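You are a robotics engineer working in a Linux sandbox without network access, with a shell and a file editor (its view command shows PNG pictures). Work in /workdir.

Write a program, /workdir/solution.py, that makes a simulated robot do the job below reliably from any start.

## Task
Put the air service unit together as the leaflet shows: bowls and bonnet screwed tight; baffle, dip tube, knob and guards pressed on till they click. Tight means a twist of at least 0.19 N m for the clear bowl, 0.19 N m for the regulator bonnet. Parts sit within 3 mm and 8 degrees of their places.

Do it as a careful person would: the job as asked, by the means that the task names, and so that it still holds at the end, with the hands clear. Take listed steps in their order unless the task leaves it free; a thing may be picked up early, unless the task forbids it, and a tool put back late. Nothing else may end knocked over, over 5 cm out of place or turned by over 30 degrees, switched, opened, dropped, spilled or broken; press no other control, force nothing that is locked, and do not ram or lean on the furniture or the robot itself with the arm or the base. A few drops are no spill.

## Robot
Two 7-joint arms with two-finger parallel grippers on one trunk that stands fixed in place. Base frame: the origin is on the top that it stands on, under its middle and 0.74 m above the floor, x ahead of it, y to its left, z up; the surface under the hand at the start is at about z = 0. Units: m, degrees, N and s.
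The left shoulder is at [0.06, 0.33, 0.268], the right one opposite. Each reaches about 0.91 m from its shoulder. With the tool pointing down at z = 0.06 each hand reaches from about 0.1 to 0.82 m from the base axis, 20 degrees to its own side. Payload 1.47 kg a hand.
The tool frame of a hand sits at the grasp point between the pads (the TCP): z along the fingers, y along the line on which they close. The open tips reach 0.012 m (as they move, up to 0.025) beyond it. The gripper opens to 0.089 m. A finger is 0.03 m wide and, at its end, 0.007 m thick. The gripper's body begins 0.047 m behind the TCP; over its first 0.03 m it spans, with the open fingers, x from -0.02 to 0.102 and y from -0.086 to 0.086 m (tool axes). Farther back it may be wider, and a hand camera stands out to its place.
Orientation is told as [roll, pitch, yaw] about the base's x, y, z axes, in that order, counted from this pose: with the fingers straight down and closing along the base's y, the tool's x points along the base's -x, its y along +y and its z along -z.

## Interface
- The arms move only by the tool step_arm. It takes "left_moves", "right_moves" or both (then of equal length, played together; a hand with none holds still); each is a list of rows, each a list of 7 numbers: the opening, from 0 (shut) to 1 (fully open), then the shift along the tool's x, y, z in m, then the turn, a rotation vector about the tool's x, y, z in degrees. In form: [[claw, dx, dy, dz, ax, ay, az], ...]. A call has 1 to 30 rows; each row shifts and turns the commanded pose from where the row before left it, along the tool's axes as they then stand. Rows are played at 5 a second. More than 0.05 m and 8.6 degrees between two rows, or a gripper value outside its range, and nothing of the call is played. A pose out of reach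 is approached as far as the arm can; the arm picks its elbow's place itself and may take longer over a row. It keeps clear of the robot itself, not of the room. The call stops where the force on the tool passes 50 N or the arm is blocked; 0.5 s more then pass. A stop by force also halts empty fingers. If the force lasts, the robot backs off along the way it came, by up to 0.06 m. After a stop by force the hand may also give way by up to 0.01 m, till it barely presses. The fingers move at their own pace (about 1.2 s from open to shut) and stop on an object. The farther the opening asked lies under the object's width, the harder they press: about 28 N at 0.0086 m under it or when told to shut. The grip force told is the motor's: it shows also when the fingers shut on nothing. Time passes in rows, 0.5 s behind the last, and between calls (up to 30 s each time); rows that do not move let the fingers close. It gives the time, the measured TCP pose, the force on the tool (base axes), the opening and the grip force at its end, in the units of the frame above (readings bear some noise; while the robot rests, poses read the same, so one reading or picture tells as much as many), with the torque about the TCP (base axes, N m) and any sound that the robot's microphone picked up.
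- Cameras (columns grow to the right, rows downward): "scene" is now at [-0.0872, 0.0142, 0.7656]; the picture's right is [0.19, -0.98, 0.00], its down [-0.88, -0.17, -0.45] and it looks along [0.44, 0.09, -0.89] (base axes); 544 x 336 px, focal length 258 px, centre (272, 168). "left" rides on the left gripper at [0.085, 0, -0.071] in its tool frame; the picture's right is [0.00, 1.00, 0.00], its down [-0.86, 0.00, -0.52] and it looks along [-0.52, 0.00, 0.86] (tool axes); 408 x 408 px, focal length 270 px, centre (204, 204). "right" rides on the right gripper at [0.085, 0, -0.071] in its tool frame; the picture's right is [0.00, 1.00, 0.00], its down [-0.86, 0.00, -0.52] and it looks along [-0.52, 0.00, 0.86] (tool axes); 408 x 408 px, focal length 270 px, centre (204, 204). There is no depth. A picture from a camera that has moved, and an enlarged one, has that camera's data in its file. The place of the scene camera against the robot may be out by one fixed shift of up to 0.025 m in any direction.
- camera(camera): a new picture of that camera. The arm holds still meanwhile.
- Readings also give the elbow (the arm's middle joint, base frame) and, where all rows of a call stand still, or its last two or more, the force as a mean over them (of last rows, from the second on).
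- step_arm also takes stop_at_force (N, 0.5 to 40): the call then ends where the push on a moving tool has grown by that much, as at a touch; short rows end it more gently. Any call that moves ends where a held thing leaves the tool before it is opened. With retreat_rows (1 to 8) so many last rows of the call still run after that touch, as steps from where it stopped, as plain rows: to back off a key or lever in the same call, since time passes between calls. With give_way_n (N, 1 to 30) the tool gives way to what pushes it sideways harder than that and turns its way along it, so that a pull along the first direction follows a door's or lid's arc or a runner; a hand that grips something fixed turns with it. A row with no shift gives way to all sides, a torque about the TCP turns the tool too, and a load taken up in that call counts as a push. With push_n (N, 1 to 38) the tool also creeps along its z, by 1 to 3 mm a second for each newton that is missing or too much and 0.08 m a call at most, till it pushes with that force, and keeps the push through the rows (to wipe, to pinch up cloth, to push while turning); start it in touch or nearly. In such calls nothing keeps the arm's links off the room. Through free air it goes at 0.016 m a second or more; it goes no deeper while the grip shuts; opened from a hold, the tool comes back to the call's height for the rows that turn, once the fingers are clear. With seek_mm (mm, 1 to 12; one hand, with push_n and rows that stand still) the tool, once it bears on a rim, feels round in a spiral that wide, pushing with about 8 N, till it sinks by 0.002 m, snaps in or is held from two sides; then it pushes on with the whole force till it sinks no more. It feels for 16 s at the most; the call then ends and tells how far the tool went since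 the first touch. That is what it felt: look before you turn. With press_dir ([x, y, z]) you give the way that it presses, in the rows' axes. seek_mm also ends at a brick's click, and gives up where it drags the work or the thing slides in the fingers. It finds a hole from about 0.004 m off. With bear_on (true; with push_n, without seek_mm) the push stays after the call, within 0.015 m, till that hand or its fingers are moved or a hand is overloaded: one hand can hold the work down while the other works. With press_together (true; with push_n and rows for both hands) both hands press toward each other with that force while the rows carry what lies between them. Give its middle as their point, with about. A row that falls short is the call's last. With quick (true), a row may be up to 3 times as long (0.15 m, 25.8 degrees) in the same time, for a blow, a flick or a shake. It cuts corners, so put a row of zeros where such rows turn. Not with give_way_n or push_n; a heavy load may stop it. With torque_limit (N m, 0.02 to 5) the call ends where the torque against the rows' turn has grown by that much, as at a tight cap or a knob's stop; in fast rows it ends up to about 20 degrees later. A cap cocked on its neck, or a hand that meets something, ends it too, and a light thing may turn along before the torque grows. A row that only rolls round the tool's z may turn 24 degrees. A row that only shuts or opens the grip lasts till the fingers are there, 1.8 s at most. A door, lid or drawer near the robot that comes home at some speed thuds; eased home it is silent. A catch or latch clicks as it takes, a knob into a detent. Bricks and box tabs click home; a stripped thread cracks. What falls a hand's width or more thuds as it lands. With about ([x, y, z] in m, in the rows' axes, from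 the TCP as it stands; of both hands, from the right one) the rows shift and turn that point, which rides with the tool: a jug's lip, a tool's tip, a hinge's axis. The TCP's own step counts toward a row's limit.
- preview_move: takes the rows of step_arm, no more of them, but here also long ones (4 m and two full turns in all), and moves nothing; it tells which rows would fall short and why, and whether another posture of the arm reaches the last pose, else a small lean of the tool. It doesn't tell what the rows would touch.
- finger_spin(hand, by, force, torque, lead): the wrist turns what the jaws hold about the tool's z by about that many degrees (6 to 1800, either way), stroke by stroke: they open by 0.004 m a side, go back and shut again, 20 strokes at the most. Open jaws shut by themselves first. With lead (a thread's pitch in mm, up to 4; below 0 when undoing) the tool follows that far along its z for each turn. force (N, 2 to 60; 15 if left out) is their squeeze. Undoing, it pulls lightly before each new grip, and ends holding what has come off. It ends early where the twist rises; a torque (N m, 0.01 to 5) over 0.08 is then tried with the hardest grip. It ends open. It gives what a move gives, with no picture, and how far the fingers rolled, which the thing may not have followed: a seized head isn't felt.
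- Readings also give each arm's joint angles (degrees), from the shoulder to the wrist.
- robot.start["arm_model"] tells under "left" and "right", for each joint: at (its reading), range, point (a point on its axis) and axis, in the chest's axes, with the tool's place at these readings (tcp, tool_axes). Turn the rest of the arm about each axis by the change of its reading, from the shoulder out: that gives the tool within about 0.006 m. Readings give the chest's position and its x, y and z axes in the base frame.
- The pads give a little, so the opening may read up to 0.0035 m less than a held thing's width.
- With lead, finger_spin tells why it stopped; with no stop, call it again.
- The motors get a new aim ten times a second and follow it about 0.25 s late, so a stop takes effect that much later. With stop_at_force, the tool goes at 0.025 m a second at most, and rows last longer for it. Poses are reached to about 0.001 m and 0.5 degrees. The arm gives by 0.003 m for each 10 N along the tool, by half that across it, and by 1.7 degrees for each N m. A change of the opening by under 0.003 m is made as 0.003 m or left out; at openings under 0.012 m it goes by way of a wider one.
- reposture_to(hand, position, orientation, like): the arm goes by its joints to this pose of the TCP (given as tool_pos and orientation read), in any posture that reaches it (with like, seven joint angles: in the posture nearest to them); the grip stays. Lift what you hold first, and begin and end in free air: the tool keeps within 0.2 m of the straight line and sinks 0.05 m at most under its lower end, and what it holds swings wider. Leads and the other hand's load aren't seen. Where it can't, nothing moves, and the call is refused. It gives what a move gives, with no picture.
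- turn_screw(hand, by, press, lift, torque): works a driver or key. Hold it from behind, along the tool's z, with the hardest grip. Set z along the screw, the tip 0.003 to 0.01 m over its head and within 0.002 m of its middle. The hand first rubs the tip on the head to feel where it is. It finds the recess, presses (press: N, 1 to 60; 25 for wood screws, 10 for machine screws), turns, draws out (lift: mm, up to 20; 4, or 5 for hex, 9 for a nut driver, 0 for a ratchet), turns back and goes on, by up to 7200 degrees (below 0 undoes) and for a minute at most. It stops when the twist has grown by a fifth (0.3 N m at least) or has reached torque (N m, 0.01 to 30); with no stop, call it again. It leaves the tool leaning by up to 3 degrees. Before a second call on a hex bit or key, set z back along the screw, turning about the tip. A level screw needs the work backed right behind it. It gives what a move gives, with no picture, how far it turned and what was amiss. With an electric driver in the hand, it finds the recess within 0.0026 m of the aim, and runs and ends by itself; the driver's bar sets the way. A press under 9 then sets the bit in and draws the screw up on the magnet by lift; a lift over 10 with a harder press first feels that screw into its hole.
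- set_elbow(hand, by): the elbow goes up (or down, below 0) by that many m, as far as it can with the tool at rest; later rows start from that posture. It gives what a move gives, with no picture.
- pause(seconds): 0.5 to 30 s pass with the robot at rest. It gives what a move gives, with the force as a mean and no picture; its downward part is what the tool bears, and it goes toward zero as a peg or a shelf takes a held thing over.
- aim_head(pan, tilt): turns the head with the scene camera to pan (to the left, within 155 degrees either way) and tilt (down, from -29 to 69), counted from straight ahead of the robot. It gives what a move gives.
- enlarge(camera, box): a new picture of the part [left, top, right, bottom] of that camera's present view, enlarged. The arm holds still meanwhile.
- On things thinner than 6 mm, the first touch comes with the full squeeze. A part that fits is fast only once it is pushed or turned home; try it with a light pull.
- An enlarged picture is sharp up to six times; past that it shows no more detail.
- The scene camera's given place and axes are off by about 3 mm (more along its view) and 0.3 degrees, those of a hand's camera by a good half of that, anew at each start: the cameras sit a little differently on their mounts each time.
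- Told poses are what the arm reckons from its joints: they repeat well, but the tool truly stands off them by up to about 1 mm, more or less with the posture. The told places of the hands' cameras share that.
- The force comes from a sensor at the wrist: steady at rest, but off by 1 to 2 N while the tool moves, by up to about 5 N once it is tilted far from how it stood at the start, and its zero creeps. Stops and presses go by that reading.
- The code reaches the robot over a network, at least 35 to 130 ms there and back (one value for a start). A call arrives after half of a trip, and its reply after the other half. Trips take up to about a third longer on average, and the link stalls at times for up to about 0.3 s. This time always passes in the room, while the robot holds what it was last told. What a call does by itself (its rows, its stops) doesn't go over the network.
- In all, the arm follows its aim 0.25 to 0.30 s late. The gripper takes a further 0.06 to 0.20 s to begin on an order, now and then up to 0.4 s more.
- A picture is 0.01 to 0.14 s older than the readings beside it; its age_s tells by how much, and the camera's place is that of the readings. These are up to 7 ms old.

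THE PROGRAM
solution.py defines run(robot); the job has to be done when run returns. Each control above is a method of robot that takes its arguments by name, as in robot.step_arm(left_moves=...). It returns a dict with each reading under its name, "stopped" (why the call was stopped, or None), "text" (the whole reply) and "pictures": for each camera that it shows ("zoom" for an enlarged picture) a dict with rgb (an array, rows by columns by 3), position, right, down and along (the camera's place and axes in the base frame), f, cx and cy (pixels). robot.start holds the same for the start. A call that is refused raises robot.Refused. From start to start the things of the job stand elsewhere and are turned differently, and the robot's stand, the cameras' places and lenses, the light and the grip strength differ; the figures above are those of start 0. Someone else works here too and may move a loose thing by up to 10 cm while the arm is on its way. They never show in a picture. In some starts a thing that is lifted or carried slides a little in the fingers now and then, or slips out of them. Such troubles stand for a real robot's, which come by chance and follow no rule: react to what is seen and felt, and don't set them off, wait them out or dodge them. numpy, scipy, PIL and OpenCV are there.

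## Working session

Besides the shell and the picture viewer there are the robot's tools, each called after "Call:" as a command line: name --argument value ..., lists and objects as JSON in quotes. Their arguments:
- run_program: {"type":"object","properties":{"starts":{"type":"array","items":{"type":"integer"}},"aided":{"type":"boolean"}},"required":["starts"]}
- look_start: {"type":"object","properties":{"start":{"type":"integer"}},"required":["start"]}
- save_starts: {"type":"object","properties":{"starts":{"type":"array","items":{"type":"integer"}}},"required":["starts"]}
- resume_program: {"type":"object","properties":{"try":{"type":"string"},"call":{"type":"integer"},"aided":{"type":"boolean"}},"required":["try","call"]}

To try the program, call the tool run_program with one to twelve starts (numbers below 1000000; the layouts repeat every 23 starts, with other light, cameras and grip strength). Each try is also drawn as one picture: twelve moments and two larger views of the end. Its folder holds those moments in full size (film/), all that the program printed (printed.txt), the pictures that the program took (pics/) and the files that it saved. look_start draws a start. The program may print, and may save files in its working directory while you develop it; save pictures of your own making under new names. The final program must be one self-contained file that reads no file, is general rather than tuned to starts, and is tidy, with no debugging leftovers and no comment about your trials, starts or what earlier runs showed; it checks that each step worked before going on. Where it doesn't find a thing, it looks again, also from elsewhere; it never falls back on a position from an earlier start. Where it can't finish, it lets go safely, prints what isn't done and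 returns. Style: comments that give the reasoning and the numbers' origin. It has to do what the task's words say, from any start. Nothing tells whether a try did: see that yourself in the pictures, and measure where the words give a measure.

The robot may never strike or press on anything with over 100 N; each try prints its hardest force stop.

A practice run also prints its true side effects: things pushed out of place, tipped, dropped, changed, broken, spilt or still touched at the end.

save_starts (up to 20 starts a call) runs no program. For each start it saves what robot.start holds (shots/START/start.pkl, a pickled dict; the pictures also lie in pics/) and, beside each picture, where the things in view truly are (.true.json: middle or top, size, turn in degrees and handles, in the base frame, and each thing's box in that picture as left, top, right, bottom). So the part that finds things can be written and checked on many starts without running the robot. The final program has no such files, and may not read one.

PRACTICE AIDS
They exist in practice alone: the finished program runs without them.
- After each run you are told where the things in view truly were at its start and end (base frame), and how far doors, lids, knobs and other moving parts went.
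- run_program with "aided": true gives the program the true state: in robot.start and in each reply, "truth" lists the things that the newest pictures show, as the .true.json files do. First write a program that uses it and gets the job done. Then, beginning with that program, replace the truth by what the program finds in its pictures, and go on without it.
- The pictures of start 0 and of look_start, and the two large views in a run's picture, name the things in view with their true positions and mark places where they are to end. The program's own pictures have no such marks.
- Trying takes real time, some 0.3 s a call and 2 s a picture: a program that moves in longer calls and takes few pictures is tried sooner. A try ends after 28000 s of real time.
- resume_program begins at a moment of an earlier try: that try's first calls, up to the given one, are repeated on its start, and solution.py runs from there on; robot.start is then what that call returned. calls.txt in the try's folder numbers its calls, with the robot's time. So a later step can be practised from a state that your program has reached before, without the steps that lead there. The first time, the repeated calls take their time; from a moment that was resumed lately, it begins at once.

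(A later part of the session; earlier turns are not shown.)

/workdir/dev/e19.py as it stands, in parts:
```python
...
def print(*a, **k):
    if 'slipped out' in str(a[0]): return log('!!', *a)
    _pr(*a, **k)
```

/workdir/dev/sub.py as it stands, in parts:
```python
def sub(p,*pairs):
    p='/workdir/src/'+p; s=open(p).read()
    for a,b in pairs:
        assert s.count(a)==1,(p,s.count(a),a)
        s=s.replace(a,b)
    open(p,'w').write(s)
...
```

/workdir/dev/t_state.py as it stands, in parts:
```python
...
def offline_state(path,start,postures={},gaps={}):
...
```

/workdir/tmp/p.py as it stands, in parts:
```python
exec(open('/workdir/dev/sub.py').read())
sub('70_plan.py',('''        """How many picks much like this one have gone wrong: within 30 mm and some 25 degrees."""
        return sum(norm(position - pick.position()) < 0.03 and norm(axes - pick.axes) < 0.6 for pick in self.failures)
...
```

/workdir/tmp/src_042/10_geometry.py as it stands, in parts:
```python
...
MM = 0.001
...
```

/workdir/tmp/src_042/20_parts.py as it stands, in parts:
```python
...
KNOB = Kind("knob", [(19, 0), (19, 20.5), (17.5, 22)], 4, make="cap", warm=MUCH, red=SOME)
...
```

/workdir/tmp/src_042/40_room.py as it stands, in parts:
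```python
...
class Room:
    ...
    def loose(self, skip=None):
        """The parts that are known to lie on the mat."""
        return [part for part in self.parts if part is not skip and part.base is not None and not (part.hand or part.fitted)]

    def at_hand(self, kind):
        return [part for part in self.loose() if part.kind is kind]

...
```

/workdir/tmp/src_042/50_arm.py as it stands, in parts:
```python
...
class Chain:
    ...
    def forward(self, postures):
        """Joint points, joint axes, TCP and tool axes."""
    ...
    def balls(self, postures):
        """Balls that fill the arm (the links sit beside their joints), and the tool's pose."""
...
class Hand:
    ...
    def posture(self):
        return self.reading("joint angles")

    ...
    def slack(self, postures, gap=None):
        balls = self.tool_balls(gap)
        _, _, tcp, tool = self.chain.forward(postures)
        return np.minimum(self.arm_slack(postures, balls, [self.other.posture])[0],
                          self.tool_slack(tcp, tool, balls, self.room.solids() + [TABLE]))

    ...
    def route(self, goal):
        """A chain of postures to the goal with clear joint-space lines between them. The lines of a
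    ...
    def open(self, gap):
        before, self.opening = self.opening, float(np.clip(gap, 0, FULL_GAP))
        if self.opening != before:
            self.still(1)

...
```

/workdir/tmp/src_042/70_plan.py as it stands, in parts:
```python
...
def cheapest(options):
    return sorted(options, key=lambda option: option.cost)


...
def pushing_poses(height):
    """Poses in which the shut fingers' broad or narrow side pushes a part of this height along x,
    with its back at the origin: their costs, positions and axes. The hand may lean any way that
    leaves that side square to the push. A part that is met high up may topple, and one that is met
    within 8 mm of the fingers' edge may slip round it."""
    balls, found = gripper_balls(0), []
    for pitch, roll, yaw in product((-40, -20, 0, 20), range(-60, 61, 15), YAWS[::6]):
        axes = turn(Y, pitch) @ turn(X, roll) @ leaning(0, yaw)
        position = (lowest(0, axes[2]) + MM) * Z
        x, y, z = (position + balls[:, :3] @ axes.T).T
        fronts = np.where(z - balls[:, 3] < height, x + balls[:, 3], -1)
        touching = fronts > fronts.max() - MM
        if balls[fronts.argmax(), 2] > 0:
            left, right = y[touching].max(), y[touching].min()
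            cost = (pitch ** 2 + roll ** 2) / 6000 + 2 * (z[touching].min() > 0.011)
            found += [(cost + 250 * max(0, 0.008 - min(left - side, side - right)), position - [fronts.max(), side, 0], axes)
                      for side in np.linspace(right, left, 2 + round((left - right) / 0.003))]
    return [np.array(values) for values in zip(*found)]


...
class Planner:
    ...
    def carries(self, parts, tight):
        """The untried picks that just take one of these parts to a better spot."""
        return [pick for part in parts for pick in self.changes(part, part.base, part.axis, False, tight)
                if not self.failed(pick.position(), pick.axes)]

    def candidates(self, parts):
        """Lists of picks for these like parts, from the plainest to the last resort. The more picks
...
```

```bash
cd /workdir; cat src/65_bench.py src/80_handling.py src/90_job.py
```

```text
class Bench:
    """The robot at its bench: finds the unit, sets the cameras right and parks the hands."""

    def __init__(self, robot):
        self.link = Link(robot)
        self.hands = left, right = Hand(self.link, "left"), Hand(self.link, "right")
        left.other, right.other = right, left
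        self.room = None

    def find_unit(self):
        picture = Picture(self.link.reply["pictures"]["scene"])
        for pan, tilt in ((None, None), (0, 60), (25, 55), (-25, 55)):
            if pan is not None:
                self.link.call("aim_head", pan=pan, tilt=tilt)
                picture = self.link.picture("scene")
            match, origin, axes = guess_unit(picture)
            room = Room(origin, axes)
            box = picture.box_round(room.box((-0.06, -0.175, 0), (0.06, 0.175, 0.08)).points())
            room.origin, room.axes, share = fit_unit(room, self.link.picture("scene", box=box), 0.02)
            *room.leaflet, contrast = fit_leaflet(room, picture)
            log("unit", match, room.origin, axes[0], share, room.leaflet[0], room.leaflet[1][0], contrast)
            if match > 0.5 and share > 0.45 and contrast > 0.15:
                room.origin = flat(room.origin)   # a height found here is the head camera's own error
                self.room = self.hands[0].room = self.hands[1].room = room
                return
        raise Trouble("the unit and its leaflet are not to be seen")

    def park(self, hand):
        """Hold the hand high at its own end of the bench, looking down on it."""
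        if hand.parked is None:
            side = -hand.chain.mirror
            y = np.clip(self.room.origin[1] + side * 0.36, -0.5, 0.5)
            spots = [(x, y - side * inward, 0.40) for inward in (0, 0.05, 0.1) for x in (0.36, 0.44)]
            hand.go(np.array(spots), [leaning(0, 0)] * len(spots), costs=0.15 * np.arange(len(spots)))
            # The upper arm bulges to one side of the shoulder. With the hand farther out it stands
            # upright, and the first and third joints can turn that bulge any way.
            aside = hand.options([hand.aim[0] + [0.12, 0, 0.06]], [hand.aim[1]], swings=(-150, -100, -50, 50, 100, 150))
            hand.parked, hand.stows = hand.posture, [hand.posture] + [posture for _, _, posture in aside]
        elif np.abs(hand.posture - hand.parked).max() > 4:
            hand.travel(hand.parked)

    def calibrate(self, hand):
        """Sight the stations from all sides and from several heights. The sides are counted from
        the arm's bearing, which keeps the last joint off its ends."""
        room, bearing = self.room, unit(flat(self.room.origin - hand.chain.points[0]))
        self.park(hand.other)
        for _ in range(2):
            sightings = []
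            for above, yaw, height in (("regulator", 135, 0.25), ("filter", 90, 0.18), ("oiler", 45, 0.15),
                                       ("regulator", -45, 0.16), ("filter", -90, 0.22), ("oiler", -135, 0.18)):
                facings = [frame(-Z, turn(Z, yaw * hand.chain.mirror + off) @ bearing) for off in (0, 25, -25)]
                try:
                    hand.go([room.station(above) + height * Z] * 3, facings, costs=(0, 0.5, 0.5), swings=(0, -25, 25))
                except NoWay:
                    continue
                self.link.call("pause", seconds=0.5)   # the arm settles by some tenths of a millimetre
                if not sightings:
                    origin, room.axes, _ = fit_unit(room, hand.look(room.unit_solids()[0].points()), 0.035)
                    room.origin = flat(origin)
                for name in STATION_Y:
                    round_rim = room.rim_centre(name) + 0.028 * circle(Z, 12)
                    if hand.view().visible(round_rim, hand.fingers()).all():
                        picture = hand.look(round_rim)
                        sightings.append((name, picture, sight_station(room, name, picture)))
            sightings = [sighting for sighting in sightings if sighting[2] is not None]
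            if len(sightings) >= 6:
                hand.fix, worst = adjust_camera(room, sightings)
                log("calibrate", hand.side, len(sightings), hand.fix[:3] * 1000, np.degrees(hand.fix[3:]), room.origin * 1000, room.axes[0], worst * 1000)
                if worst < 2 * MM:
                    hand.stations = {name: room.station(name) for name in STATION_Y}
                    return
        raise Trouble(f"the {hand.side} camera can't make out the unit")


# ---------------------------------------------------------------- handling parts

class Handler(Bench):
    """Finds parts, takes them and puts them down."""

    def __init__(self, robot):
        super().__init__(robot)
        self.planner = None

    def set_up(self, kinds):
        self.find_unit()
        self.room.parts = [Part(kind) for kind in kinds]
        self.planner = Planner(self.room, self.hands)
        for hand in sorted(self.hands, key=lambda hand: hand.chain.mirror * self.room.origin[1]):
            self.calibrate(hand)
        for hand in self.hands:
            self.park(hand)

    # -- finding

    def look_down_on(self, spot, yaw):
        for hand in sorted(self.hands, key=lambda hand: norm(hand.chain.points[0] - spot)):
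            offs = np.array([0, 30, -30, 60, -60, 90, -90] * 2)
            axes = np.array([leaning(lean, yaw + off) for lean, off in zip([25] * 7 + [0] * 7, offs)])
            positions = spot - axes @ (hand.camera[0] + 0.4 * hand.camera[1][:, 2])
            try:
                self.park(hand.other)
                hand.go(positions, axes, costs=np.abs(offs) / 90 + np.repeat([0, 0.3], 7), gap=FULL_GAP)
                hand.open(FULL_GAP)
                look_round(hand)
                return
            except Trouble:
                continue

    def search(self, missing):
        """Look over the mat, from more and more places, till `missing()` lists no part."""
        for part in missing():
            if part.base is None and part.last_seen is not None:
                self.look_down_on(flat(part.last_seen), 0)
        for hand in self.hands:
            if missing():
                self.park(hand)
                hand.open(FULL_GAP)
                look_round(hand)
        spots = [(0.1, -0.38), (0.1, 0.38), (0.1, 0), (-0.15, 0), (-0.2, -0.2), (-0.2, 0.2), (-0.2, -0.47), (-0.2, 0.47)]
        for yaw in (0, 90, -90):
            for x, y in spots:
                if missing():
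                    self.look_down_on(self.room.place([x, y, 0]), yaw)

    def survey(self, wanted):
        """Account for every part. One that stays hidden is given up until its turn comes: its
        neighbour may be gone by then."""
        def missing():
            return [part for part in self.room.parts if part.base is None
                    and (not part.given_up or part.kind is wanted and not self.room.at_hand(wanted))]

        for _ in range(3):
            self.search(missing)
            for part in missing():
                part.given_up = True
            if self.room.at_hand(wanted):
                return
        raise Stuck(f"the {wanted.name} is not to be found")

    # -- taking and putting down

    def come_down(self, pick):
        """Measure the part, come halfway, measure it again and come all the way."""
        part, hand, grip, axes = pick.part, pick.hand, pick.grip, pick.axes
        for rise in (0.035, 0):
            pose = measure(hand, part) if in_sight(hand, part, part.base, part.axis) else (part.base, part.axis)
            if pose is None:
                raise Surprise
            part.base, part.axis = pose
            if abs(part.axis[2]) < 0.99:
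                axes = swing(flat(axes @ grip.axis), flat(part.axis)) @ axes
            if not hand.feel(grip.tool_at(part.base, axes) + rise * unit(pick.rise), axes):
                raise Trouble(f"the hand was held up on its way to the {part.kind.name}")

    def take(self, pick):
        part, hand, grip = pick.part, pick.hand, pick.grip
        if pick.stow is not hand.other.parked:
            self.park(hand)
            hand.other.parked = pick.stow
        self.park(hand.other)
        hand.open(pick.gap)
        part.base, part.axis = pick.end
        hand.travel(pick.posture, (pick.position() + pick.rise, pick.axes))
        if look_round(hand) or not second_look(hand, part):
            raise Surprise
        with hand.dipping(unit(pick.rise)):
            try:
                self.come_down(pick)
                if pick.sweep is not None:
                    hand.feel(hand.aim[0] + pick.sweep)
                    log("swept", part.kind.name, pick.sweep, hand.pose[0], hand.reading("force"))
                    part.base = part.base + hand.aim[0] - pick.position()
                    return part.lose()
                opening, least = part.kind.squeeze(grip.gap)
                hand.open(opening)
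                log("gripped", part.kind.name, hand.gap * 1000, grip.gap * 1000, hand.reading("grip_force"), (hand.pose[0] - hand.aim[0]) * 1000, hand.reading("force"))
                if not least < hand.gap < grip.gap + 0.002:
                    raise Trouble(f"the fingers did not close on the {part.kind.name} as they should")
            except Trouble:
                part.lose()
                hand.open(pick.gap)
                raise
            position, axes = hand.pose
            part.grip, part.marks = Grip((part.base - position) @ axes * [1, 0, 1], grip.axis, grip.gap), None
            hand.part, hand.pick, part.hand = part, pick, hand
            self.check_grip(hand)
        self.check_grip(hand)

    def check_grip(self, hand):
        """Whether the part still sits in the fingers as it was taken. One that has slid is to be put
        down as it lay and taken anew, which is surer than going by an estimate of how it sits now."""
        part = hand.part
        if in_sight(hand, part, *hand.held()):
            if part.marks is None:
                part.marks = GripMarks(hand)
            elif part.marks.moved(hand):
                hand.still(5)   # time for the fingers to close, should they be empty
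                part.slid, hand.pick.lean_down = True, hand.pick.lean
                log("slid", part.kind.name)
        hand.check_hold()
        return not part.slid

    def let_go(self, hand):
        part = hand.part
        part.base, part.axis = hand.held()
        hand.open(part.grip.gap + MARGIN)
        hand.part = part.hand = None

    def put_down(self, hand):
        """Set the held part on a free spot, feeling for the mat. One that has slid may hang lower
        by up to its length, and may topple when it is let go."""
        part = hand.part
        extra = part.shape.height * part.slid
        hand.travel_to_any(self.planner.put_down(part, hand, part.grip, hand.pick.lean_down, hand.pose[0], HOVER + extra / 2))
        if look_round(hand):
            raise Surprise
        if not self.check_grip(hand) and not extra:
            return
        position = hand.aim[0] - (HOVER + extra / 2) * Z
        with hand.dipping():
            if not hand.feel(position + (0.015 + extra) * Z) and not part.slid:
                part.slid = True
                hand.check_hold()
                raise Trouble(f"the {part.kind.name} met something before the mat")
            hand.feel(position - 0.006 * Z, step=0.002)
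            log("put down", part.kind.name, (hand.pose[0] - position) * 1000, hand.reading("force"), true_in_hand(hand))
            hand.check_hold()
            self.let_go(hand)
        part.base, part.axis = part.kind.settled(part.base, part.axis)
        if part.slid:
            part.lose()

    def fetch(self, kind):
        """Get a part of this kind to hang upright from a hand; returns the hand."""
        for _ in range(10):
            hand = next((hand for hand in self.hands if hand.part), None)
            if hand and hand.pick.lean_down is None:
                return hand
            if hand:
                self.put_down(hand)
                continue
            self.survey(kind)
            pick = self.planner.plan(self.room.at_hand(kind))
            log("plan", pick.part.kind.name, pick.hand.side, pick.cost, pick.lean, pick.lean_down, pick.grip.base * 1000, pick.grip.gap * 1000, pick.gap * 1000, pick.rise, pick.sweep, pick.posture, pick.stow)
            # A pick counts as failed till the part is in the hand; if the part is then found
            # elsewhere, swept or moved, the mark on its old place does no harm.
            self.planner.failures.append(pick)
            self.take(pick)
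            if pick.hand.part:
                self.planner.failures.pop()
        raise Trouble(f"the {kind.name} won't stand up")

    def take_stock(self):
        """After trouble: a hand that has lost its part opens, and the part counts as missing."""
        for hand in self.hands:
            if hand.part:
                hand.still(5)
                if not hand.holds():
                    hand.part.lose()
                    hand.open(FULL_GAP)

    def withdraw(self):
        """Put down what is still held, and take the hands clear."""
        for hand in sorted(self.hands, key=lambda hand: hand.part is None) * 3 if self.room else ():
            try:
                if hand.part:
                    hand.pick.lean_down = hand.pick.lean
                    self.put_down(hand)
                self.park(hand)
            except Trouble:
                self.take_stock()
        for hand in self.hands:
            if hand.part:   # no free spot is to be had: it goes on whatever is under it
                with hand.dipping():
                    hand.feel(flat(hand.aim[0]))
                    self.let_go(hand)


# ---------------------------------------------------------------- the job

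@dataclass
class Step:
    kind: Kind
    station: str
    seat: float      # height of the part's foot when it is home, in mm
    how: str = "set"
    rest: float = 0  # how far above its seat the hand can set it down, in mm


# The leaflet's order. The seats follow from the heights of the bosses and of the parts below. The
# poppet spring drops into a bore that is too narrow for the fingers, and the diaphragm's soft hub
# passes over the poppet's stem only when it isn't squeezed.
STEPS = [Step(RING, "filter", 66), Step(ELEMENT, "filter", 76), Step(BAFFLE, "filter", 110, "press", 2),
         Step(DIP_TUBE, "oiler", 66, "press", 1.5),
         Step(POPPET_SPRING, "regulator", 56, rest=20), Step(POPPET, "regulator", 71),
         Step(DIAPHRAGM, "regulator", 82, rest=3.5),
         Step(MAIN_SPRING, "regulator", 87), Step(BUTTON, "regulator", 117), Step(BONNET, "regulator", 72, "screw", 6),
         Step(KNOB, "regulator", 134, "press", 2),
         Step(BOWL, "filter", 56, "screw", 6), Step(BOWL, "oiler", 56, "screw", 6),
         Step(GUARD, "filter", 56, "press", 1.5), Step(GUARD, "oiler", 56, "press", 1.5)]

PITCH = 2        # mm; the threads are three turns long
TIGHT = 0.3      # N m; half as much again as the 0.19 that is asked for
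ATTEMPTS = 20    # at each step


class Fitter(Handler):
    """Puts the parts on the unit."""

    def top_of(self, station):
        """The height of the highest thing on a station."""
        centre = self.room.station(station)
        return max([STATION_SHAPES[station].height] + [part.base[2] + part.shape.height for part in self.room.parts
                                                       if part.fitted and norm(flat(part.base - centre)) < 0.02])

    def seat(self, hand, step, above=0.0):
        """Each hand goes by where it saw the stations itself, which takes out its own errors."""
        return hand.stations[step.station] + (step.seat + above) * MM * Z

    def come_over(self, hand, step):
        """Bring the hand to where it would hold the part 30 mm over all that is on its station."""
        grip, rest = hand.part.grip if hand.part else upright_grip(step.kind), self.seat(hand, step, step.rest)
        rise = (self.top_of(step.station) - rest[2] + 0.03) * Z
        axes = np.array([leaning(0, yaw) for yaw in YAWS])
        positions = grip.tool_at(rest, axes)
        beside = [solid for solid in self.room.solids() if norm(flat(solid.centre - rest)) > 0.02 and solid.reach < 0.1 or solid.reach > 0.2]
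        ways = hand.approaches(positions, axes, gripper_balls(grip.gap + 0.008), beside, rise)
        hand.travel_to_any([(positions[k] + rise, axes[k], posture) for _, k, posture, _ in ways])

    def lower(self, hand, step):
        """Lower the held part onto its station; tells whether it got down. The fits are close, so
        it often stops on a chamfer: a light push that gives way sideways takes it in."""
        position = hand.part.grip.tool_at(self.seat(hand, step, step.rest), hand.aim[1])

        def left_to_go():
            return hand.pose[0][2] - position[2] if hand.holds() else 0

        hand.feel(hand.aim[0] - 0.015 * Z)
        hand.feel(position - 0.004 * Z, step=0.002)
        log("lowered", step.kind.name, (hand.pose[0] - position) * 1000, hand.reading("force"), hand.reading("moment"))
        before = math.inf
        while 0.0025 < left_to_go() < before - 0.001:
            before = left_to_go()
            if before > 0.015:
                hand.push(8, 3, give_way_n=2)
                hand.feel(flat(hand.aim[0]) + (position[2] - 0.004) * Z, step=0.002)
            if left_to_go() > 0.0025:
                hand.push(8, 8, give_way_n=2)
            log("eased", (hand.pose[0] - position) * 1000, hand.reading("force"), hand.reading("orientation"))
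        if left_to_go() > 0.0025:
            hand.push(8, 5, seek_mm=3)
            log("sought", (hand.pose[0] - position) * 1000, hand.reading("force"), hand.reading("orientation"))
        return left_to_go() < 0.0025

    def seen_on_station(self, hand, step, above):
        """Whether the part's outline shows that far above its seat, give or take 3 mm."""
        seat, shape, boss = self.seat(hand, step, above), step.kind.shape, self.room.station("regulator")
        picture = close_up(hand, seat + shape.height / 2 * Z, 0.012 + 0.55 * shape.diagonal)
        screens = hand.fingers() + [Tube(boss, boss + RIMS["regulator"][0] * Z, 0.02, 0.008)]
        base, _, share = fit_shape([picture], shape, seat, Z, shifts([X, Y], 0.001) + shifts([Z], 0.002), screens,
                                   widths=(10, 7, 5, 3, 2))
        log("sits", step.kind.name, (base - seat) * 1000, share, true_at(step, seat))
        keep_seat(picture, step, seat, hand)  #DEV
        return share > 0.3 and abs(base[2] - seat[2]) < 0.003

    def check_station(self, hand, step, part, above, felt):
        """Look for the part on its station, from two more sides if need be, and then on the mat.
        If it shows in neither place, what was felt decides."""
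        for _ in range(3):
            if self.seen_on_station(hand, step, above):
                return
            facings = [turn(Z, yaw) @ hand.aim[1] for yaw in (120, -120, 70, -70)]
            with suppress(NoWay):
                hand.go([hand.aim[0]] * len(facings), facings, costs=(0, 0.3, 0.6, 0.6))
        seat = part.base
        part.lose()
        self.search(lambda: [part] * (part.base is None))
        if part.base is not None or not felt:
            raise Trouble(f"the {step.kind.name} did not stay on the unit")
        part.base, part.axis, part.fitted = seat, Z, True

    def place(self, step):
        """Fetch a part and leave it on its station; returns the hand and the part."""
        hand = self.fetch(step.kind)
        part = hand.part
        self.come_over(hand, step)
        if not self.check_grip(hand):
            raise Trouble(f"the {step.kind.name} has slid in the fingers")
        save_state(self)
        with hand.dipping():
            if not self.lower(hand, step):
                part.slid, hand.pick.lean_down = True, 0
                raise Trouble(f"the {step.kind.name} does not go down")
            felt = hand.holds()
            self.let_go(hand)
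        part.base, part.axis, part.fitted = self.room.station(step.station) + step.seat * MM * Z, Z, True
        hand.open(FULL_GAP)
        self.check_station(hand, step, part, step.rest if step.how != "set" else 0, felt)
        return hand, part

    def press(self, hand, step, since):
        """Press the part home with the fingertips, harder and harder till it clicks. The pads'
        friction would not do for that. A guard is reached on either side of its bowl."""
        gap = 2 * BOWL.shape.radius + 0.001 if step.kind is GUARD else 0
        home = self.seat(hand, step) + (step.kind.shape.height + tip_reach(gap)) * Z
        wide = gap and gap + MARGIN
        hand.open(wide)
        hand.feel(home + 0.008 * Z)
        hand.open(gap)
        hand.feel(home - 0.005 * Z, step=0.002)
        log("touch", (hand.pose[0] - home) * 1000, hand.gap)
        for force in (14, 18, 22, 26, 30, 34, 38, 38):
            if not self.link.clicked(since) and -0.003 < hand.pose[0][2] - home[2] < 0.009:
                hand.push(force, 8, give_way_n=6 if gap else 3)
                log("press", force, (hand.pose[0] - home) * 1000, hand.reading("force"), hand.reading("orientation"), hand.gap)
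        hand.open(wide)   # pads that rub on the bowl would wedge as they rise
        if not self.link.clicked(since):
            raise Trouble(f"the {step.kind.name} did not click")

    def spin(self, hand, degrees, **how):
        reply = self.link.call("finger_spin", hand=hand.side, by=degrees, lead=math.copysign(PITCH, degrees), force=20, **how)
        hand.aim, hand.opening = (hand.pose[0], frame(-Z, hand.pose[1][:, 0])), hand.gap
        log("spun", reply["fingers rolled"], hand.pose[0] * 1000, hand.reading("orientation"))
        return abs(reply["fingers rolled"]), "torque" in (reply["stopped"] or "")

    def screw(self, hand, step, part):
        """Turn the part down till the twist reaches TIGHT. If it does so well before the thread's
        three turns are made, the part is cocked and is backed off."""
        grip, tight = upright_grip(step.kind), False
        hand.open(grip.gap + MARGIN)
        if not hand.feel(grip.tool_at(self.seat(hand, step, max(0, step.rest - PITCH * part.turned / 360)), hand.aim[1])):
            raise Trouble(f"the fingers can't get round the {step.kind.name}")
        for _ in range(4):
            if not tight:
                rolled, tight = self.spin(hand, 1440, torque=TIGHT)
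                part.turned += rolled
        if not tight:
            raise Trouble(f"the {step.kind.name} did not take its thread")
        if part.turned < 2.4 * 360:
            self.spin(hand, -part.turned - 180, torque=2 * TIGHT)
            part.turned = 0
            hand.open(grip.gap + MARGIN)
            raise Trouble(f"the {step.kind.name} jammed in its thread")

    def fasten(self, hand, step, part, since):
        with hand.dipping():
            if step.how == "press":
                self.press(hand, step, since)
            else:
                self.screw(hand, step, part)
        hand.open(FULL_GAP)
        self.check_station(hand, step, part, 0, True)

    def complete(self, step):
        hand = part = since = None
        for attempt in range(ATTEMPTS):
            save_state(self)
            try:
                if not (part and part.fitted):
                    since = len(self.link.sounds)
                    hand, part = self.place(step)
                if step.how != "set":
                    if attempt or norm(flat(hand.aim[0] - self.seat(hand, step))) > 0.01:
                        self.come_over(hand, step)
                    self.fasten(hand, step, part, since)
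                return
            except (Trouble, ValueError) as trouble:   # a fit with nothing to go on raises the latter
                print(f"{step.kind.name}: {trouble}")
                self.take_stock()
        raise Stuck(f"gave up on the {step.kind.name}")


def run(robot):
    fitter, to_do = Fitter(robot), list(STEPS)
    try:
        fitter.set_up([step.kind for step in STEPS])
        while to_do:
            fitter.complete(to_do[0])
            to_do.pop(0)
    except (Stuck, Trouble, ValueError) as trouble:
        print(f"Stopped: {trouble}. Not done:", ", ".join(f"{step.kind.name} on the {step.station}" for step in to_do))
    else:
        print("The unit is put together.")
    finally:
        fitter.withdraw()
```

```bash
cd /workdir; grep -n "#101[0-9]" runs/044_start152/log.txt | cut -c1-220 | head -40; ls runs/044_start152 | head -50; cat dev/t_state.py; cat dev/log.py
```

```text
405:#1011 identify [-0.0402, -0.2805, 0.01] 0.0300 0.2816 0.9492 knob [-0.0393, -0.286, 0.0] [0.0, 0.0, 1.0]
406:#1011 plan knob left 6.5598 -30 -30 [-1.25, 0.0, 36.4] 38.0000 46.0000 [0.0, 0.0, 0.09] None [63.47, 56.58, 70.0, 92.76, 95.3, -56.93, 67.42] [-23.9, -26.6, -1.0, 114.0, -0.3, 92.4, -24.6]
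407:#1017 !! knob: the left arm finds no clear way
408:#1017 plan knob left 8.2222 -30 -30 [-1.25, 0.0, 36.4] 38.0000 46.0000 [0.0, 0.0, 0.09] None [63.47, 56.58, 70.0, 92.76, 95.3, -56.93, 67.42] [-23.9, -26.6, -1.0, 114.0, -0.3, 92.4, -24.6]
409:#1017 !! knob: the left arm finds no clear way
410:#1017 plan knob left 8.6420 -30 -30 [-1.25, 0.0, 36.4] 38.0000 46.0000 [0.0, 0.0, 0.09] None [63.47, 56.58, 70.0, 92.76, 95.3, -56.93, 67.42] [-23.9, -26.6, -1.0, 114.0, -0.3, 92.4, -24.6]
411:#1017 !! knob: the left arm finds no clear way
412:#1017 plan knob left 10.0504 -30 -30 [-1.25, 0.0, 36.4] 38.0000 46.0000 [0.0, 0.0, 0.09] None [63.47, 56.58, 70.0, 92.76, 95.3, -56.93, 67.42] [-23.9, -26.6, -1.0, 114.0, -0.3, 92.4, -24.6]
413:#1017 !! knob: the left arm finds no clear way
414:#1017 plan knob left 10.8266 -30 -30 [-1.25, 0.0, 36.4] 38.0000 46.0000 [0.0, 0.0, 0.09] None [63.47, 56.58, 70.0, 92.76, 95.3, -56.93, 67.42] [-23.9, -26.6, -1.0, 114.0, -0.3, 92.4, -24.6]
415:#1017 !! knob: the left arm finds no clear way
416:#1017 plan knob left 14.0113 -30 -30 [-1.25, 0.0, 36.4] 38.0000 46.0000 [0.0, 0.0, 0.09] None [63.47, 56.58, 70.0, 92.76, 95.3, -56.93, 67.42] [-23.9, -26.6, -1.0, 114.0, -0.3, 92.4, -24.6]
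417:#1017 !! knob: the left arm finds no clear way
418:#1017 plan knob left 14.0175 -30 -30 [-1.25, 0.0, 36.4] 38.0000 46.0000 [0.0, 0.0, 0.09] None [63.47, 56.58, 70.0, 92.76, 95.3, -56.93, 67.42] [-23.9, -26.6, -1.0, 114.0, -0.3, 92.4, -24.6]
419:#1017 !! knob: the left arm finds no clear way
420:#1017 plan knob left 18.1862 -30 -30 [-1.25, 0.0, 36.4] 38.0000 46.0000 [0.0, 0.0, 0.09] None [63.47, 56.58, 70.0, 92.76, 95.3, -56.93, 67.42] [-23.9, -26.6, -1.0, 114.0, -0.3, 92.4, -24.6]
421:#1017 !! knob: the left arm finds no clear way
422:#1017 plan knob left 16.9517 -30 -30 [-1.25, 0.0, 36.4] 38.0000 46.0000 [0.0, 0.0, 0.09] None [63.47, 56.58, 70.0, 92.76, 95.3, -56.93, 67.42] [-23.9, -26.6, -1.0, 114.0, -0.3, 92.4, -24.6]
423:#1017 !! knob: the left arm finds no clear way
424:#1017 plan knob left 20.9767 -30 -30 [-1.25, 0.0, 36.4] 38.0000 46.0000 [0.0, 0.0, 0.09] None [63.47, 56.58, 70.0, 92.76, 95.3, -56.93, 67.42] [-23.9, -26.6, -1.0, 114.0, -0.3, 92.4, -24.6]
425:#1017 !! knob: the left arm finds no clear way
426:#1017 plan knob left 17.2650 -30 -30 [-1.25, 0.0, 36.4] 38.0000 46.0000 [0.0, 0.0, 0.09] None [63.47, 56.58, 70.0, 92.76, 95.3, -56.93, 67.42] [-23.9, -26.6, -1.0, 114.0, -0.3, 92.4, -24.6]
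427:#1017 !! knob: the left arm finds no clear way
428:#1017 plan knob left 24.7479 -30 -30 [-1.25, 0.0, 36.4] 38.0000 46.0000 [0.0, 0.0, 0.09] None [63.47, 56.58, 70.0, 92.76, 95.3, -56.93, 67.42] [-23.9, -26.6, -1.0, 114.0, -0.3, 92.4, -24.6]
429:#1017 !! knob: the left arm finds no clear way
430:#1017 plan knob left 24.5686 -30 -30 [-1.25, 0.0, 36.4] 38.0000 46.0000 [0.0, 0.0, 0.09] None [63.47, 56.58, 70.0, 92.76, 95.3, -56.93, 67.42] [-23.9, -26.6, -1.0, 114.0, -0.3, 92.4, -24.6]
431:#1017 !! knob: the left arm finds no clear way
432:#1017 plan knob left 19.5921 -30 -30 [-1.25, 0.0, 36.4] 38.0000 46.0000 [0.0, 0.0, 0.09] None [63.47, 56.58, 70.0, 92.76, 95.3, -56.93, 67.42] [-23.9, -26.6, -1.0, 114.0, -0.3, 92.4, -24.6]
433:#1017 !! knob: the left arm finds no clear way
434:#1017 plan knob left 31.5965 -30 -30 [-1.25, 0.0, 36.4] 38.0000 46.0000 [0.0, 0.0, 0.09] None [63.47, 56.58, 70.0, 92.76, 95.3, -56.93, 67.42] [-23.9, -26.6, -1.0, 114.0, -0.3, 92.4, -24.6]
435:#1017 !! knob: the left arm finds no clear way
436:#1017 plan knob left 28.0053 -30 -30 [-1.25, 0.0, 36.4] 38.0000 46.0000 [0.0, 0.0, 0.09] None [63.47, 56.58, 70.0, 92.76, 95.3, -56.93, 67.42] [-23.9, -26.6, -1.0, 114.0, -0.3, 92.4, -24.6]
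437:#1017 !! knob: the left arm finds no clear way
438:#1017 plan knob left 30.0277 -30 -30 [-1.25, 0.0, 36.4] 38.0000 46.0000 [0.0, 0.0, 0.09] None [63.47, 56.58, 70.0, 92.76, 95.3, -56.93, 67.42] [-23.9, -26.6, -1.0, 114.0, -0.3, 92.4, -24.6]
439:#1017 !! knob: the left arm finds no clear way
440:#1017 plan knob left 38.2980 -30 -30 [-1.25, 0.0, 36.4] 38.0000 46.0000 [0.0, 0.0, 0.09] None [63.47, 56.58, 70.0, 92.76, 95.3, -56.93, 67.42] [-23.9, -26.6, -1.0, 114.0, -0.3, 92.4, -24.6]
441:#1017 !! knob: the left arm finds no clear way
442:#1017 plan knob left 25.7664 -30 -30 [-1.25, 0.0, 36.4] 38.0000 46.0000 [0.0, 0.0, 0.09] None [63.47, 56.58, 70.0, 92.76, 95.3, -56.93, 67.42] [-23.9, -26.6, -1.0, 114.0, -0.3, 92.4, -24.6]
443:#1017 !! knob: the left arm finds no clear way
444:#1017 !! Stopped: gave up on the knob. Not done: knob on the regulator, bowl on the filter, bowl on the oiler, guard on the filter, guard on the oiler
b093.pkl
b094.pkl
b095.pkl
b096.pkl
b097.pkl
b098.pkl
b100.pkl
b101.pkl
b1011.pkl
b102.pkl
b103.pkl
b104.pkl
b106.pkl
b120.pkl
b121.pkl
b122.pkl
b133.pkl
b156.pkl
b181.pkl
b205.pkl
b235.pkl
b238.pkl
b270.pkl
b296.pkl
b313.pkl
b318.pkl
b338.pkl
b361.pkl
b379.pkl
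b383.pkl
b405.pkl
b426.pkl
b458.pkl
b478.pkl
b483.pkl
b506.pkl
b524.pkl
b528.pkl
b546.pkl
b564.pkl
b582.pkl
b600.pkl
b618.pkl
b636.pkl
b654.pkl
b672.pkl
b688.pkl
b692.pkl
b715.pkl
b732.pkl
# usage: exec'd helper: offline fitter from a saved state with given postures
import sys; sys.path.insert(0,'/workdir')
exec(open('/workdir/solution.py').read())
log=lambda *a: _print(*[_fmt(x) for x in a]); print=_print
def offline_state(path,start,postures={},gaps={}):
    class R: start={}
    f=load_state(R,path,start)
    for h in f.hands:
        q=postures.get(h.side)
        if q is None:
            p,ax=h.aim; q=h.parked
        else:
            q,good=h.chain.solve(h.aim[0][None],h.aim[1][None],[q]); q=q[0]
        f.link.reply[h.side+'_joint angles']=q
        _,_,tcp,tool=h.chain.forward(q)
        f.link.reply[h.side+'_tool_pos']=tcp[0]; f.link.reply[h.side+'_orientation']=Rotation.from_matrix(tool[0]@TOOL_DOWN).as_euler('xyz',degrees=True)
        f.link.reply[h.side+'_finger_gap']=h.part.grip.gap if h.part else h.opening
    return f
import pickle, time
def _fmt(a):
    if isinstance(a, (np.ndarray, list, tuple)):
        try: return str(np.round(np.array(a, float), 4 if np.abs(np.array(a, float)).max() < 1.01 else 2).tolist())
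        except Exception: return str(a)
    if isinstance(a, (float, np.floating)): return '%.4f' % a
    return str(a)
_CALLS = [0]; _FIT = [None]
_binit = Bench.__init__
def _binit2(self, robot): _binit(self, robot); _FIT[0] = self
Bench.__init__ = _binit2
def log(*a):
    with open('log.txt', 'a') as f: _print('#%d' % _CALLS[0], ' '.join(_fmt(x) for x in a), file=f)
_call = Link.call
def _counted(self, control, **k):
    _CALLS[0] += 1
    before = self.reply.get(str(k.get('hand')) + '_joint angles')
    try: r = _call(self, control, **k)
    except Trouble as t:
        _CALLS[0] -= 1; log('REFUSED', t, _fmt(k.get('position')), _fmt(k.get('orientation')), _fmt(k.get('like'))); raise
    ex = [l for l in r['text'].split('\n') if not l.startswith(('left_', 'right_', 'chest', 'head', 'clock', 'left joints allow', 'right joints allow')) and 'cx and cy' not in l]
    if control not in ('camera', 'enlarge') and (ex or r['stopped']):
        s = k.get('hand') or ('left' if 'left_moves' in k else 'right')
        log('   ~', control, r['clock'], r[s + '_tool_pos'], 'F', r[s + '_force'], 'gap', r[s + '_finger_gap'], (r['stopped'] or '').replace('the force on the tool changed by as much as was asked','FORCE').replace('the commanded pose now','cmd').replace('; cmd lies on the row\'s line, as far along as the tool got','').replace('stopped in row','row')[:230], [e[:330] for e in ex if e != r['stopped']])
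    if control == 'reposture_to':
        with open('moves.txt', 'a') as f: _print(_CALLS[0], k['hand'], r['clock'], _fmt(before), _fmt(k['like']), _fmt(r[k['hand'] + '_joint angles']), r['stopped'], file=f)
    if control in ('reposture_to', 'step_arm', 'finger_spin') and _FIT[0] and _FIT[0].room:
        h = _FIT[0].hands[(k.get('hand') or ('left' if 'left_moves' in k else 'right')) == 'right']
        c, radii, _, _ = h.chain.balls(h.posture); g = distance_to(h.room.solids(), c[0, 7:], 0.15) - radii[7:]
        if g.min() < 0.025: log('NEAR', control, h.side, g.argmin() + 7, g.min(), h.posture)
    if 'leant' in r['text']: print('LEANT', [l for l in r['text'].split('\n') if 'leant' in l])
    return r
Link.call = _counted
_LINK = [None]
_init = Link.__init__
def _init2(self, robot):
    _init(self, robot); _LINK[0] = self
Link.__init__ = _init2
def truth(part):
    tr = _LINK[0].reply.get('truth')
    if tr:
        for t in (tr['things'] if isinstance(tr, dict) else tr):
            if np.linalg.norm(np.array(t['centre'][:2]) - part.base[:2]) < 0.03 and part.kind.name.split()[-1] in t['name']: log('   TRUE', t['name'], np.array(t['centre']) * 1000, np.array(t['foot_top_z']) * 1000, t['tilt'], t['yaw'])
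def keep(picture, part, hand):
    from PIL import Image
    Image.fromarray(picture.rgb).save('k%03d.jpg' % _CALLS[0], quality=92)
def save_state(f):
    if not hasattr(f, 'room') or f.room is None: return
    pickle.dump(dict(origin=f.room.origin, axes=f.room.axes, leaflet=f.room.leaflet, hands=[dict(fix=h.fix, stations=h.stations, parked=h.parked, aim=h.aim, stows=h.stows, pick=h.pick and dict(lean=h.pick.lean, lean_down=h.pick.lean_down), opening=h.opening, camera=h.camera, lens=(h.lens.f, h.lens.middle, h.lens.size), chain=h.chain.__dict__) for h in f.hands],
        parts=[dict(kind=p.kind.name, base=p.base, axis=p.axis, fitted=p.fitted, slid=p.slid, marks=p.marks and p.marks.__dict__, hand=p.hand and p.hand.side, grip=p.grip and p.grip.__dict__) for p in f.room.parts]), open('state%03d.pkl' % _CALLS[0], 'wb'))
def load_state(robot, path, start):
    first = pickle.load(open('/workdir/shots/%d/start.pkl' % start, 'rb')); s = pickle.load(open('/workdir/runs/' + path + '.pkl', 'rb'))
    now = robot.start
    class R: start = first
    f = Fitter(R); f.link.robot = robot; f.link.reply = {**first, **now}
    _CALLS[0] = int(path.split('state')[-1])
    f.room = Room(s['origin'], s['axes']); f.room.leaflet = s.get('leaflet', (np.array([0.17, 0.02, 0]), np.eye(3))); f.planner = Planner(f.room, f.hands)
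    for h, d in zip(f.hands, s['hands']):
        h.room, h.fix, h.stations, h.parked, h.aim, h.opening = f.room, d['fix'], d['stations'], d['parked'], d['aim'], d['opening']
    for h, d in zip(f.hands, s['hands']):
        h.stows = d.get('stows'); h.pick = Pick.__new__(Pick); h.pick.__dict__.update(d.get('pick') or dict(lean=0, lean_down=d.get('lean_down')))
    K = {k.name: k for k in globals().values() if isinstance(k, Kind)}
    for d in s['parts']:
        p = Part(K[d['kind']]); p.base, p.axis, p.fitted, p.slid = d['base'], d['axis'], d['fitted'], d.get('slid', False)
        if d.get('marks'): p.marks = GripMarks.__new__(GripMarks); p.marks.__dict__ = d['marks']
        if d['hand']: p.hand = f.hands[d['hand'] == 'right']; p.hand.part = p; p.grip = Grip(**d['grip'])
        f.room.parts.append(p)
    return f
def show(r):
    log('TEXT', [l for l in r['text'].split('\n') if not l.startswith(('left_', 'right_', 'chest', 'head', 'left joints allow', 'right joints allow'))], [k for k in r if not k.startswith(('left_', 'right_'))])
def true_in_hand(hand):
    tr = _LINK[0].reply.get('truth'); part = hand.part
    if not tr: return ''
    pos, ax = hand.pose; mid = pos + ax @ (part.grip.base + part.grip.axis * part.shape.height / 2)
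    ts = [t for t in (tr['things'] if isinstance(tr, dict) else tr) if _isa(t, part.kind) and norm(np.array(t['centre']) - mid) < 0.04]
    if not ts: return 'TRUE?'
    t = min(ts, key=lambda t: norm(np.array(t['centre']) - mid))
    return 'TRUE %s tilt %s/%.0f' % (_fmt(((np.array(t['centre']) - mid) @ ax * 1000).round(1) + 0.0), t['tilt'], angle(ax @ part.grip.axis, Z))
def keep_blob(picture, blob, free, mat, hand):
    pickle.dump(dict(told=dict(position=picture.eye, right=picture.axes[:, 0], down=picture.axes[:, 1], along=picture.axes[:, 2], f=picture.f, cx=picture.middle[0], cy=picture.middle[1], rgb=picture.rgb),
        blob=np.packbits(blob), free=np.packbits(free), mat=np.packbits(mat), boxes=[s.__dict__ for s in hand.fingers()], truth=_LINK[0].reply.get('truth')), open('b%03d.pkl' % _CALLS[0], 'wb'))
def _things():
    tr = _LINK[0].reply.get('truth')
    return [] if not tr else tr['things'] if isinstance(tr, dict) else tr
def _isa(t, kind): return TRUE_NAMES.get(t['name']) == kind.name
TRUE_NAMES={'swirl ring':'swirl ring','filter element':'filter element','filter baffle':'baffle','dip tube':'dip tube','poppet spring':'poppet spring','brass poppet':'poppet','regulator diaphragm':'diaphragm','main spring':'main spring','spring button':'spring button','regulator bonnet':'bonnet','regulator knob':'knob','clear bowl':'bowl','bowl guard':'guard'}
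def true_at(step, seat):
    return ' '.join('TRUE %s z%s tilt %s' % (_fmt((np.array(t['centre'][:2]) - seat[:2]) * 1000 + 1e-9), _fmt(np.array(t['foot_top_z']) * 1000), t['tilt']) for t in _things() if _isa(t, step.kind) and norm(np.array(t['centre'][:2]) - seat[:2]) < 0.04)
def keep_seat(picture, step, seat, hand):
    pickle.dump(dict(told=dict(position=picture.eye, right=picture.axes[:, 0], down=picture.axes[:, 1], along=picture.axes[:, 2], f=picture.f, cx=picture.middle[0], cy=picture.middle[1], rgb=picture.rgb),
        step=STEPS.index(step), seat=seat, boxes=[s.__dict__ for s in hand.fingers()], true=true_at(step, seat)), open('s%03d.pkl' % _CALLS[0], 'wb'))
_print = print
def print(*a, **k):
    if not _CALLS[0]: return _print(*a, **k)
    log('!!', *a); _print('#%d' % _CALLS[0], *a, flush=True)
def steps(f, which):
    for s in which: f.complete(s)
    for h in f.hands: f.park(h)
_run = run
def run(robot):
    try: _run(robot)
    except Exception as e:
        import traceback; log(traceback.format_exc()); print('ENDED BY', repr(e))
```

```bash
cd /workdir; cat dev/sub.py; python3 - <<'E'
exec(open('dev/sub.py').read())
sub('70_plan.py',("""        fronts = np.where(z - balls[:, 3] < height, x + balls[:, 3], -1)
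        touching = fronts > fronts.max() - MM
        if balls[fronts.argmax(), 2] > 0:
""","""        fronts = np.where(z - balls[:, 3] < height, x + balls[:, 3], -np.inf)
        touching = fronts > fronts.max() - MM
        if touching.any() and balls[fronts.argmax(), 2] > 0:
"""))
E
./build.sh dev/log.py; ls runs/044_start152/state* | tail -3; tail -5 runs/044_start152/moves.txt; cat src/40_room.py
```

```text
def sub(p,*pairs):
    p='/workdir/src/'+p; s=open(p).read()
    for a,b in pairs:
        assert s.count(a)==1,(p,s.count(a),a)
        s=s.replace(a,b)
    open(p,'w').write(s)
def between(p,a,b,new):
    p='/workdir/src/'+p; s=open(p).read(); assert s.count(a)==1,(a,s.count(a)); i=s.index(a); j=s.index(b,i+1) if b else len(s)
    open(p,'w').write(s[:i]+new+s[j:])
2375 solution.py
runs/044_start152/state925.pkl
runs/044_start152/state970.pkl
runs/044_start152/state984.pkl
1012 right 1440.7 [136.5, -53.0, 4.8, 145.9, -13.0, 105.7, 137.2] [104.42, -47.72, 3.64, 139.52, -10.46, 103.04, 104.84] [99.0, -48.1, 7.0, 139.6, -8.7, 102.4, 101.4] None
1013 right 1442.2 [99.0, -48.1, 7.0, 139.6, -8.7, 102.4, 101.4] [72.34, -42.44, 2.48, 133.14, -7.92, 100.38, 72.48] [68.8, -42.4, 4.5, 133.0, -6.7, 100.3, 70.3] None
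1014 right 1443.8 [68.8, -42.4, 4.5, 133.0, -6.7, 100.3, 70.3] [40.26, -37.16, 1.32, 126.76, -5.38, 97.72, 40.12] [38.2, -37.0, 2.6, 126.6, -4.7, 97.8, 39.3] None
1015 right 1445.5 [38.2, -37.0, 2.6, 126.6, -4.7, 97.8, 39.3] [8.18, -31.88, 0.16, 120.38, -2.84, 95.06, 7.76] [7.9, -32.0, 0.2, 120.4, -2.7, 94.9, 7.6] None
1016 right 1447.1 [7.9, -32.0, 0.2, 120.4, -2.7, 94.9, 7.6] [-23.9, -26.6, -1.0, 114.0, -0.3, 92.4, -24.6] [-23.1, -26.5, -1.5, 113.8, -0.6, 92.6, -24.4] None
# ---------------------------------------------------------------- the bench

# The unit's stations lie on a row 88.5 mm apart; each is a turned boss on a block 56 mm high.
STATION_Y = dict(filter=0.0885, regulator=0.0, oiler=-0.0885)
STATION_SHAPES = dict(
    filter=Shape((18.3, 56), (18.3, 65.5), (17.8, 66), (4, 66), (4, 118), (2.7, 119.5)),
    regulator=Shape((25, 56), (25, 72), (20.8, 72), (20.8, 81.3), (20.1, 82)),
    oiler=Shape((18.3, 56), (18.3, 65.5), (17.8, 66), (3, 66), (3, 79.3), (1.8, 80.5)))
# The bright faces that mark the stations in a picture: their height and the radii of their rims.
RIMS = dict(filter=(0.066, [0.0177]), oiler=(0.066, [0.0177]), regulator=(0.082, [0.01975, 0.00925]))
BLOCK_TOP = 0.056
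PLATE = np.array([0.040, 0.151, 0.006])
LEAFLET_LEAN, LEAFLET_HALF_WIDTH, LEAFLET_LENGTH = 26.0, 0.21, 0.296
TABLE = Box((-2, -2, -1), (2, 2, 0))
# The robot's own mast: its foot, the bracket on it and the pole that leans back.
MAST = [Rod((0, 0, 0), (0, 0, 0.092), 0.048), Box((-0.115, -0.028, 0.088), (0.071, 0.028, 0.115)),
        Rod((-0.01, 0, 0.11), (-0.2, 0, 0.72), 0.024), Box((-0.22, -0.07, 0.69), (-0.04, 0.07, 0.86))]


class Room:
    """The unit, the bench round it and the parts on it. The unit's axes have their origin under
    the regulator, x toward the leaflet and y toward the filter."""

    def __init__(self, origin, axes):
        self.origin, self.axes, self.parts = origin, axes, []
        self.leaflet = None   # the middle of its lower edge and its turn, in the unit's axes
        self.mat = np.array([[-0.43, -0.6], [0.39, 0.6]])   # walls stand on its far and left edges

    def place(self, points):
        return self.origin + np.asarray(points, float) @ self.axes.T

    def local(self, points):
        return (points - self.origin) @ self.axes

    def station(self, name):
        return self.place([0, STATION_Y[name], 0])

    def box(self, low, high):
        return Box(low, high, self.origin, self.axes)

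    def unit_solids(self):
        solids = [self.box(PLATE * [-1, -1, 0], PLATE), self.box((-0.031, -0.122, 0), (0.031, 0.122, 0.056)),
                  self.box((-0.011, -0.140, 0), (0.011, 0.140, 0.042)),       # air ports
                  self.box((-0.047, -0.015, 0.010), (0, 0.015, 0.042))]       # gauge
        for name, shape in STATION_SHAPES.items():
            solids += shape.solids(self.station(name), Z)
        return solids

    def fixed_solids(self):
        """The unit with what has been fitted to it, and the leaflet with its prop."""
        edge, axes = self.place(self.leaflet[0]), self.axes @ self.leaflet[1]
        half = LEAFLET_HALF_WIDTH + 0.006   # its place is known to a pixel or two of the head's picture
        solids = self.unit_solids() + [Box((-0.006, -half, 0), (0.08, half, LEAFLET_LENGTH), edge, axes @ turn(Y, LEAFLET_LEAN)),
                                       Box((0.05, -half, 0), (0.22, half, 0.1), edge, axes)]
        return solids + [solid for part in self.parts if part.fitted for solid in part.solids()]

    def loose(self, skip=None):
        """The parts that are known to lie on the mat."""
        return [part for part in self.parts if part is not skip and part.base is not None and not (part.hand or part.fitted)]

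    def at_hand(self, kind):
        return [part for part in self.loose() if part.kind is kind]

    def solids(self, skip=None):
        """All that an arm must keep off, the table's top aside."""
        (_, right), (back, left) = self.mat
        return self.fixed_solids() + [solid for part in self.loose(skip) for solid in part.solids()] + [
            self.box((back, -2, -1), (2, 2, 2)), self.box((-2, left, -1), (2, 2, 2)),
            # The air main along the far wall, and the pipe that drops from it to a coupling.
            self.box((back - 0.08, -2, 0.82), (back, left, 0.92)), self.box((back - 0.08, -0.41, 0.32), (back, -0.31, 0.9)),
            # The next bench, with someone else's small parts and leaflet on it.
            self.box((-0.4, -2, 0), (back, right - 0.03, 0.08)), self.box((0.08, -2, 0), (back, right - 0.1, 0.33))]

    def rim_centre(self, name):
        return self.station(name) + RIMS[name][0] * Z

    def rim_edges(self, name, pitch):
        """Points and tangents of a station's bright rims."""
        spokes = np.vstack([radius * circle(Z, max(16, int(2 * np.pi * radius / pitch))) for radius in RIMS[name][1]])
        return self.rim_centre(name) + spokes, np.cross(Z, spokes) / np.linalg.norm(spokes, axis=1, keepdims=True)


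def polygon_edges(corners, pitch):
    """Points and tangents along a chain of corners."""
    points, tangents = [], []
    for a, b in zip(corners[:-1], corners[1:]):
        points.append(spaced(a, b, max(3, int(norm(b - a) / pitch)))[1:-1])
        tangents.append(np.tile(unit(b - a), (len(points[-1]), 1)))
    return np.vstack(points), np.vstack(tangents)
```

```bash
cd /workdir; ls runs/044_start152/state1*; cat > tmp/a1.py <<'E'
exec(open('/workdir/dev/t_state.py').read())
import time
f=offline_state('044_start152/state1017',14,{})
r=f.room
print(r.origin,r.axes[0],[ (p.kind.name,p.base.round(3),p.axis.round(2)) for p in r.loose()])
knob=r.at_hand(KNOB)[0]
for i,p in enumerate(f.planner.candidates([knob])):
    print(i,len(p),[(q.part.kind.name,q.hand.side,round(q.cost,2),q.lean,q.posture.round(0).tolist()) for q in cheapest(p)[:3]])
E
timeout 550 python3 tmp/a1.py
```

```text
runs/044_start152/state1004.pkl
runs/044_start152/state1017.pkl
runs/044_start152/state166.pkl
runs/044_start152/state174.pkl
[ 2.97903491e-01 -1.10090668e-01 -9.08404878e-05] [ 1.00000000e+00 -1.01921842e-05  0.00000000e+00] [('knob', array([-0.039, -0.286,  0.   ]), array([0., 0., 1.])), ('bowl', array([ 0.173, -0.09 ,  0.022]), array([-0.54,  0.84,  0.  ])), ('bowl', array([ 0.131, -0.205,  0.022]), array([0.38, 0.93, 0.  ])), ('guard', array([0.426, 0.206, 0.026]), array([0.3 , 0.96, 0.  ])), ('guard', array([ 0.36 , -0.01 ,  0.026]), array([1.  , 0.03, 0.  ]))]
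0 0 []
1 0 []
2 1 [('knob', 'left', np.float64(6.56), -30, [63.0, 57.0, 70.0, 93.0, 95.0, -57.0, 67.0])]
3 0 []
4 0 []
5 1 [('knob', 'left', np.float64(6.56), -30, [63.0, 57.0, 70.0, 93.0, 95.0, -57.0, 67.0])]
```

```bash
cd /workdir; cat > tmp/a1.py <<'E'
exec(open('/workdir/dev/t_state.py').read())
import time
f=offline_state('044_start152/state1017',14,{})
r=f.room
knob=r.at_hand(KNOB)[0]
pick=f.planner.carries([knob],True)[0]
h=pick.hand
h.opening=pick.gap; f.link.reply['left_finger_gap']=pick.gap
print(h.posture,h.other.posture,h.other.parked,pick.stow)
print(h.slack(np.array([h.posture,pick.posture])))
pts=h.chain.forward(pick.posture)
print(pts[0].round(3),pts[2])
for k in range(3):
    t=time.time()
    try: print(np.round(h.route(pick.posture)))
    except NoWay as e: print(e)
    print(time.time()-t)
E
timeout 550 python3 tmp/a1.py
```

```text
[-38.5 -39.6  33.5 115.   21.1  99.3  -7.7] [-23.9 -26.6  -1.  114.   -0.3  92.4 -24.6] [-23.9 -26.6  -1.  114.   -0.3  92.4 -24.6] [-23.9 -26.6  -1.  114.   -0.3  92.4 -24.6]
[0.038      0.01276901]
[[[ 0.06   0.33   0.268]
  [ 0.06   0.33   0.268]
  [ 0.169  0.111  0.43 ]
  [ 0.13   0.08   0.415]
  [-0.109 -0.168  0.349]
  [-0.109 -0.168  0.349]
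  [-0.039 -0.192  0.251]]] [[-0.03931588 -0.26667898  0.12090076]]
the left arm finds no clear way
35.302162408828735
the left arm finds no clear way
33.178420543670654
the left arm finds no clear way
38.2682945728302
```

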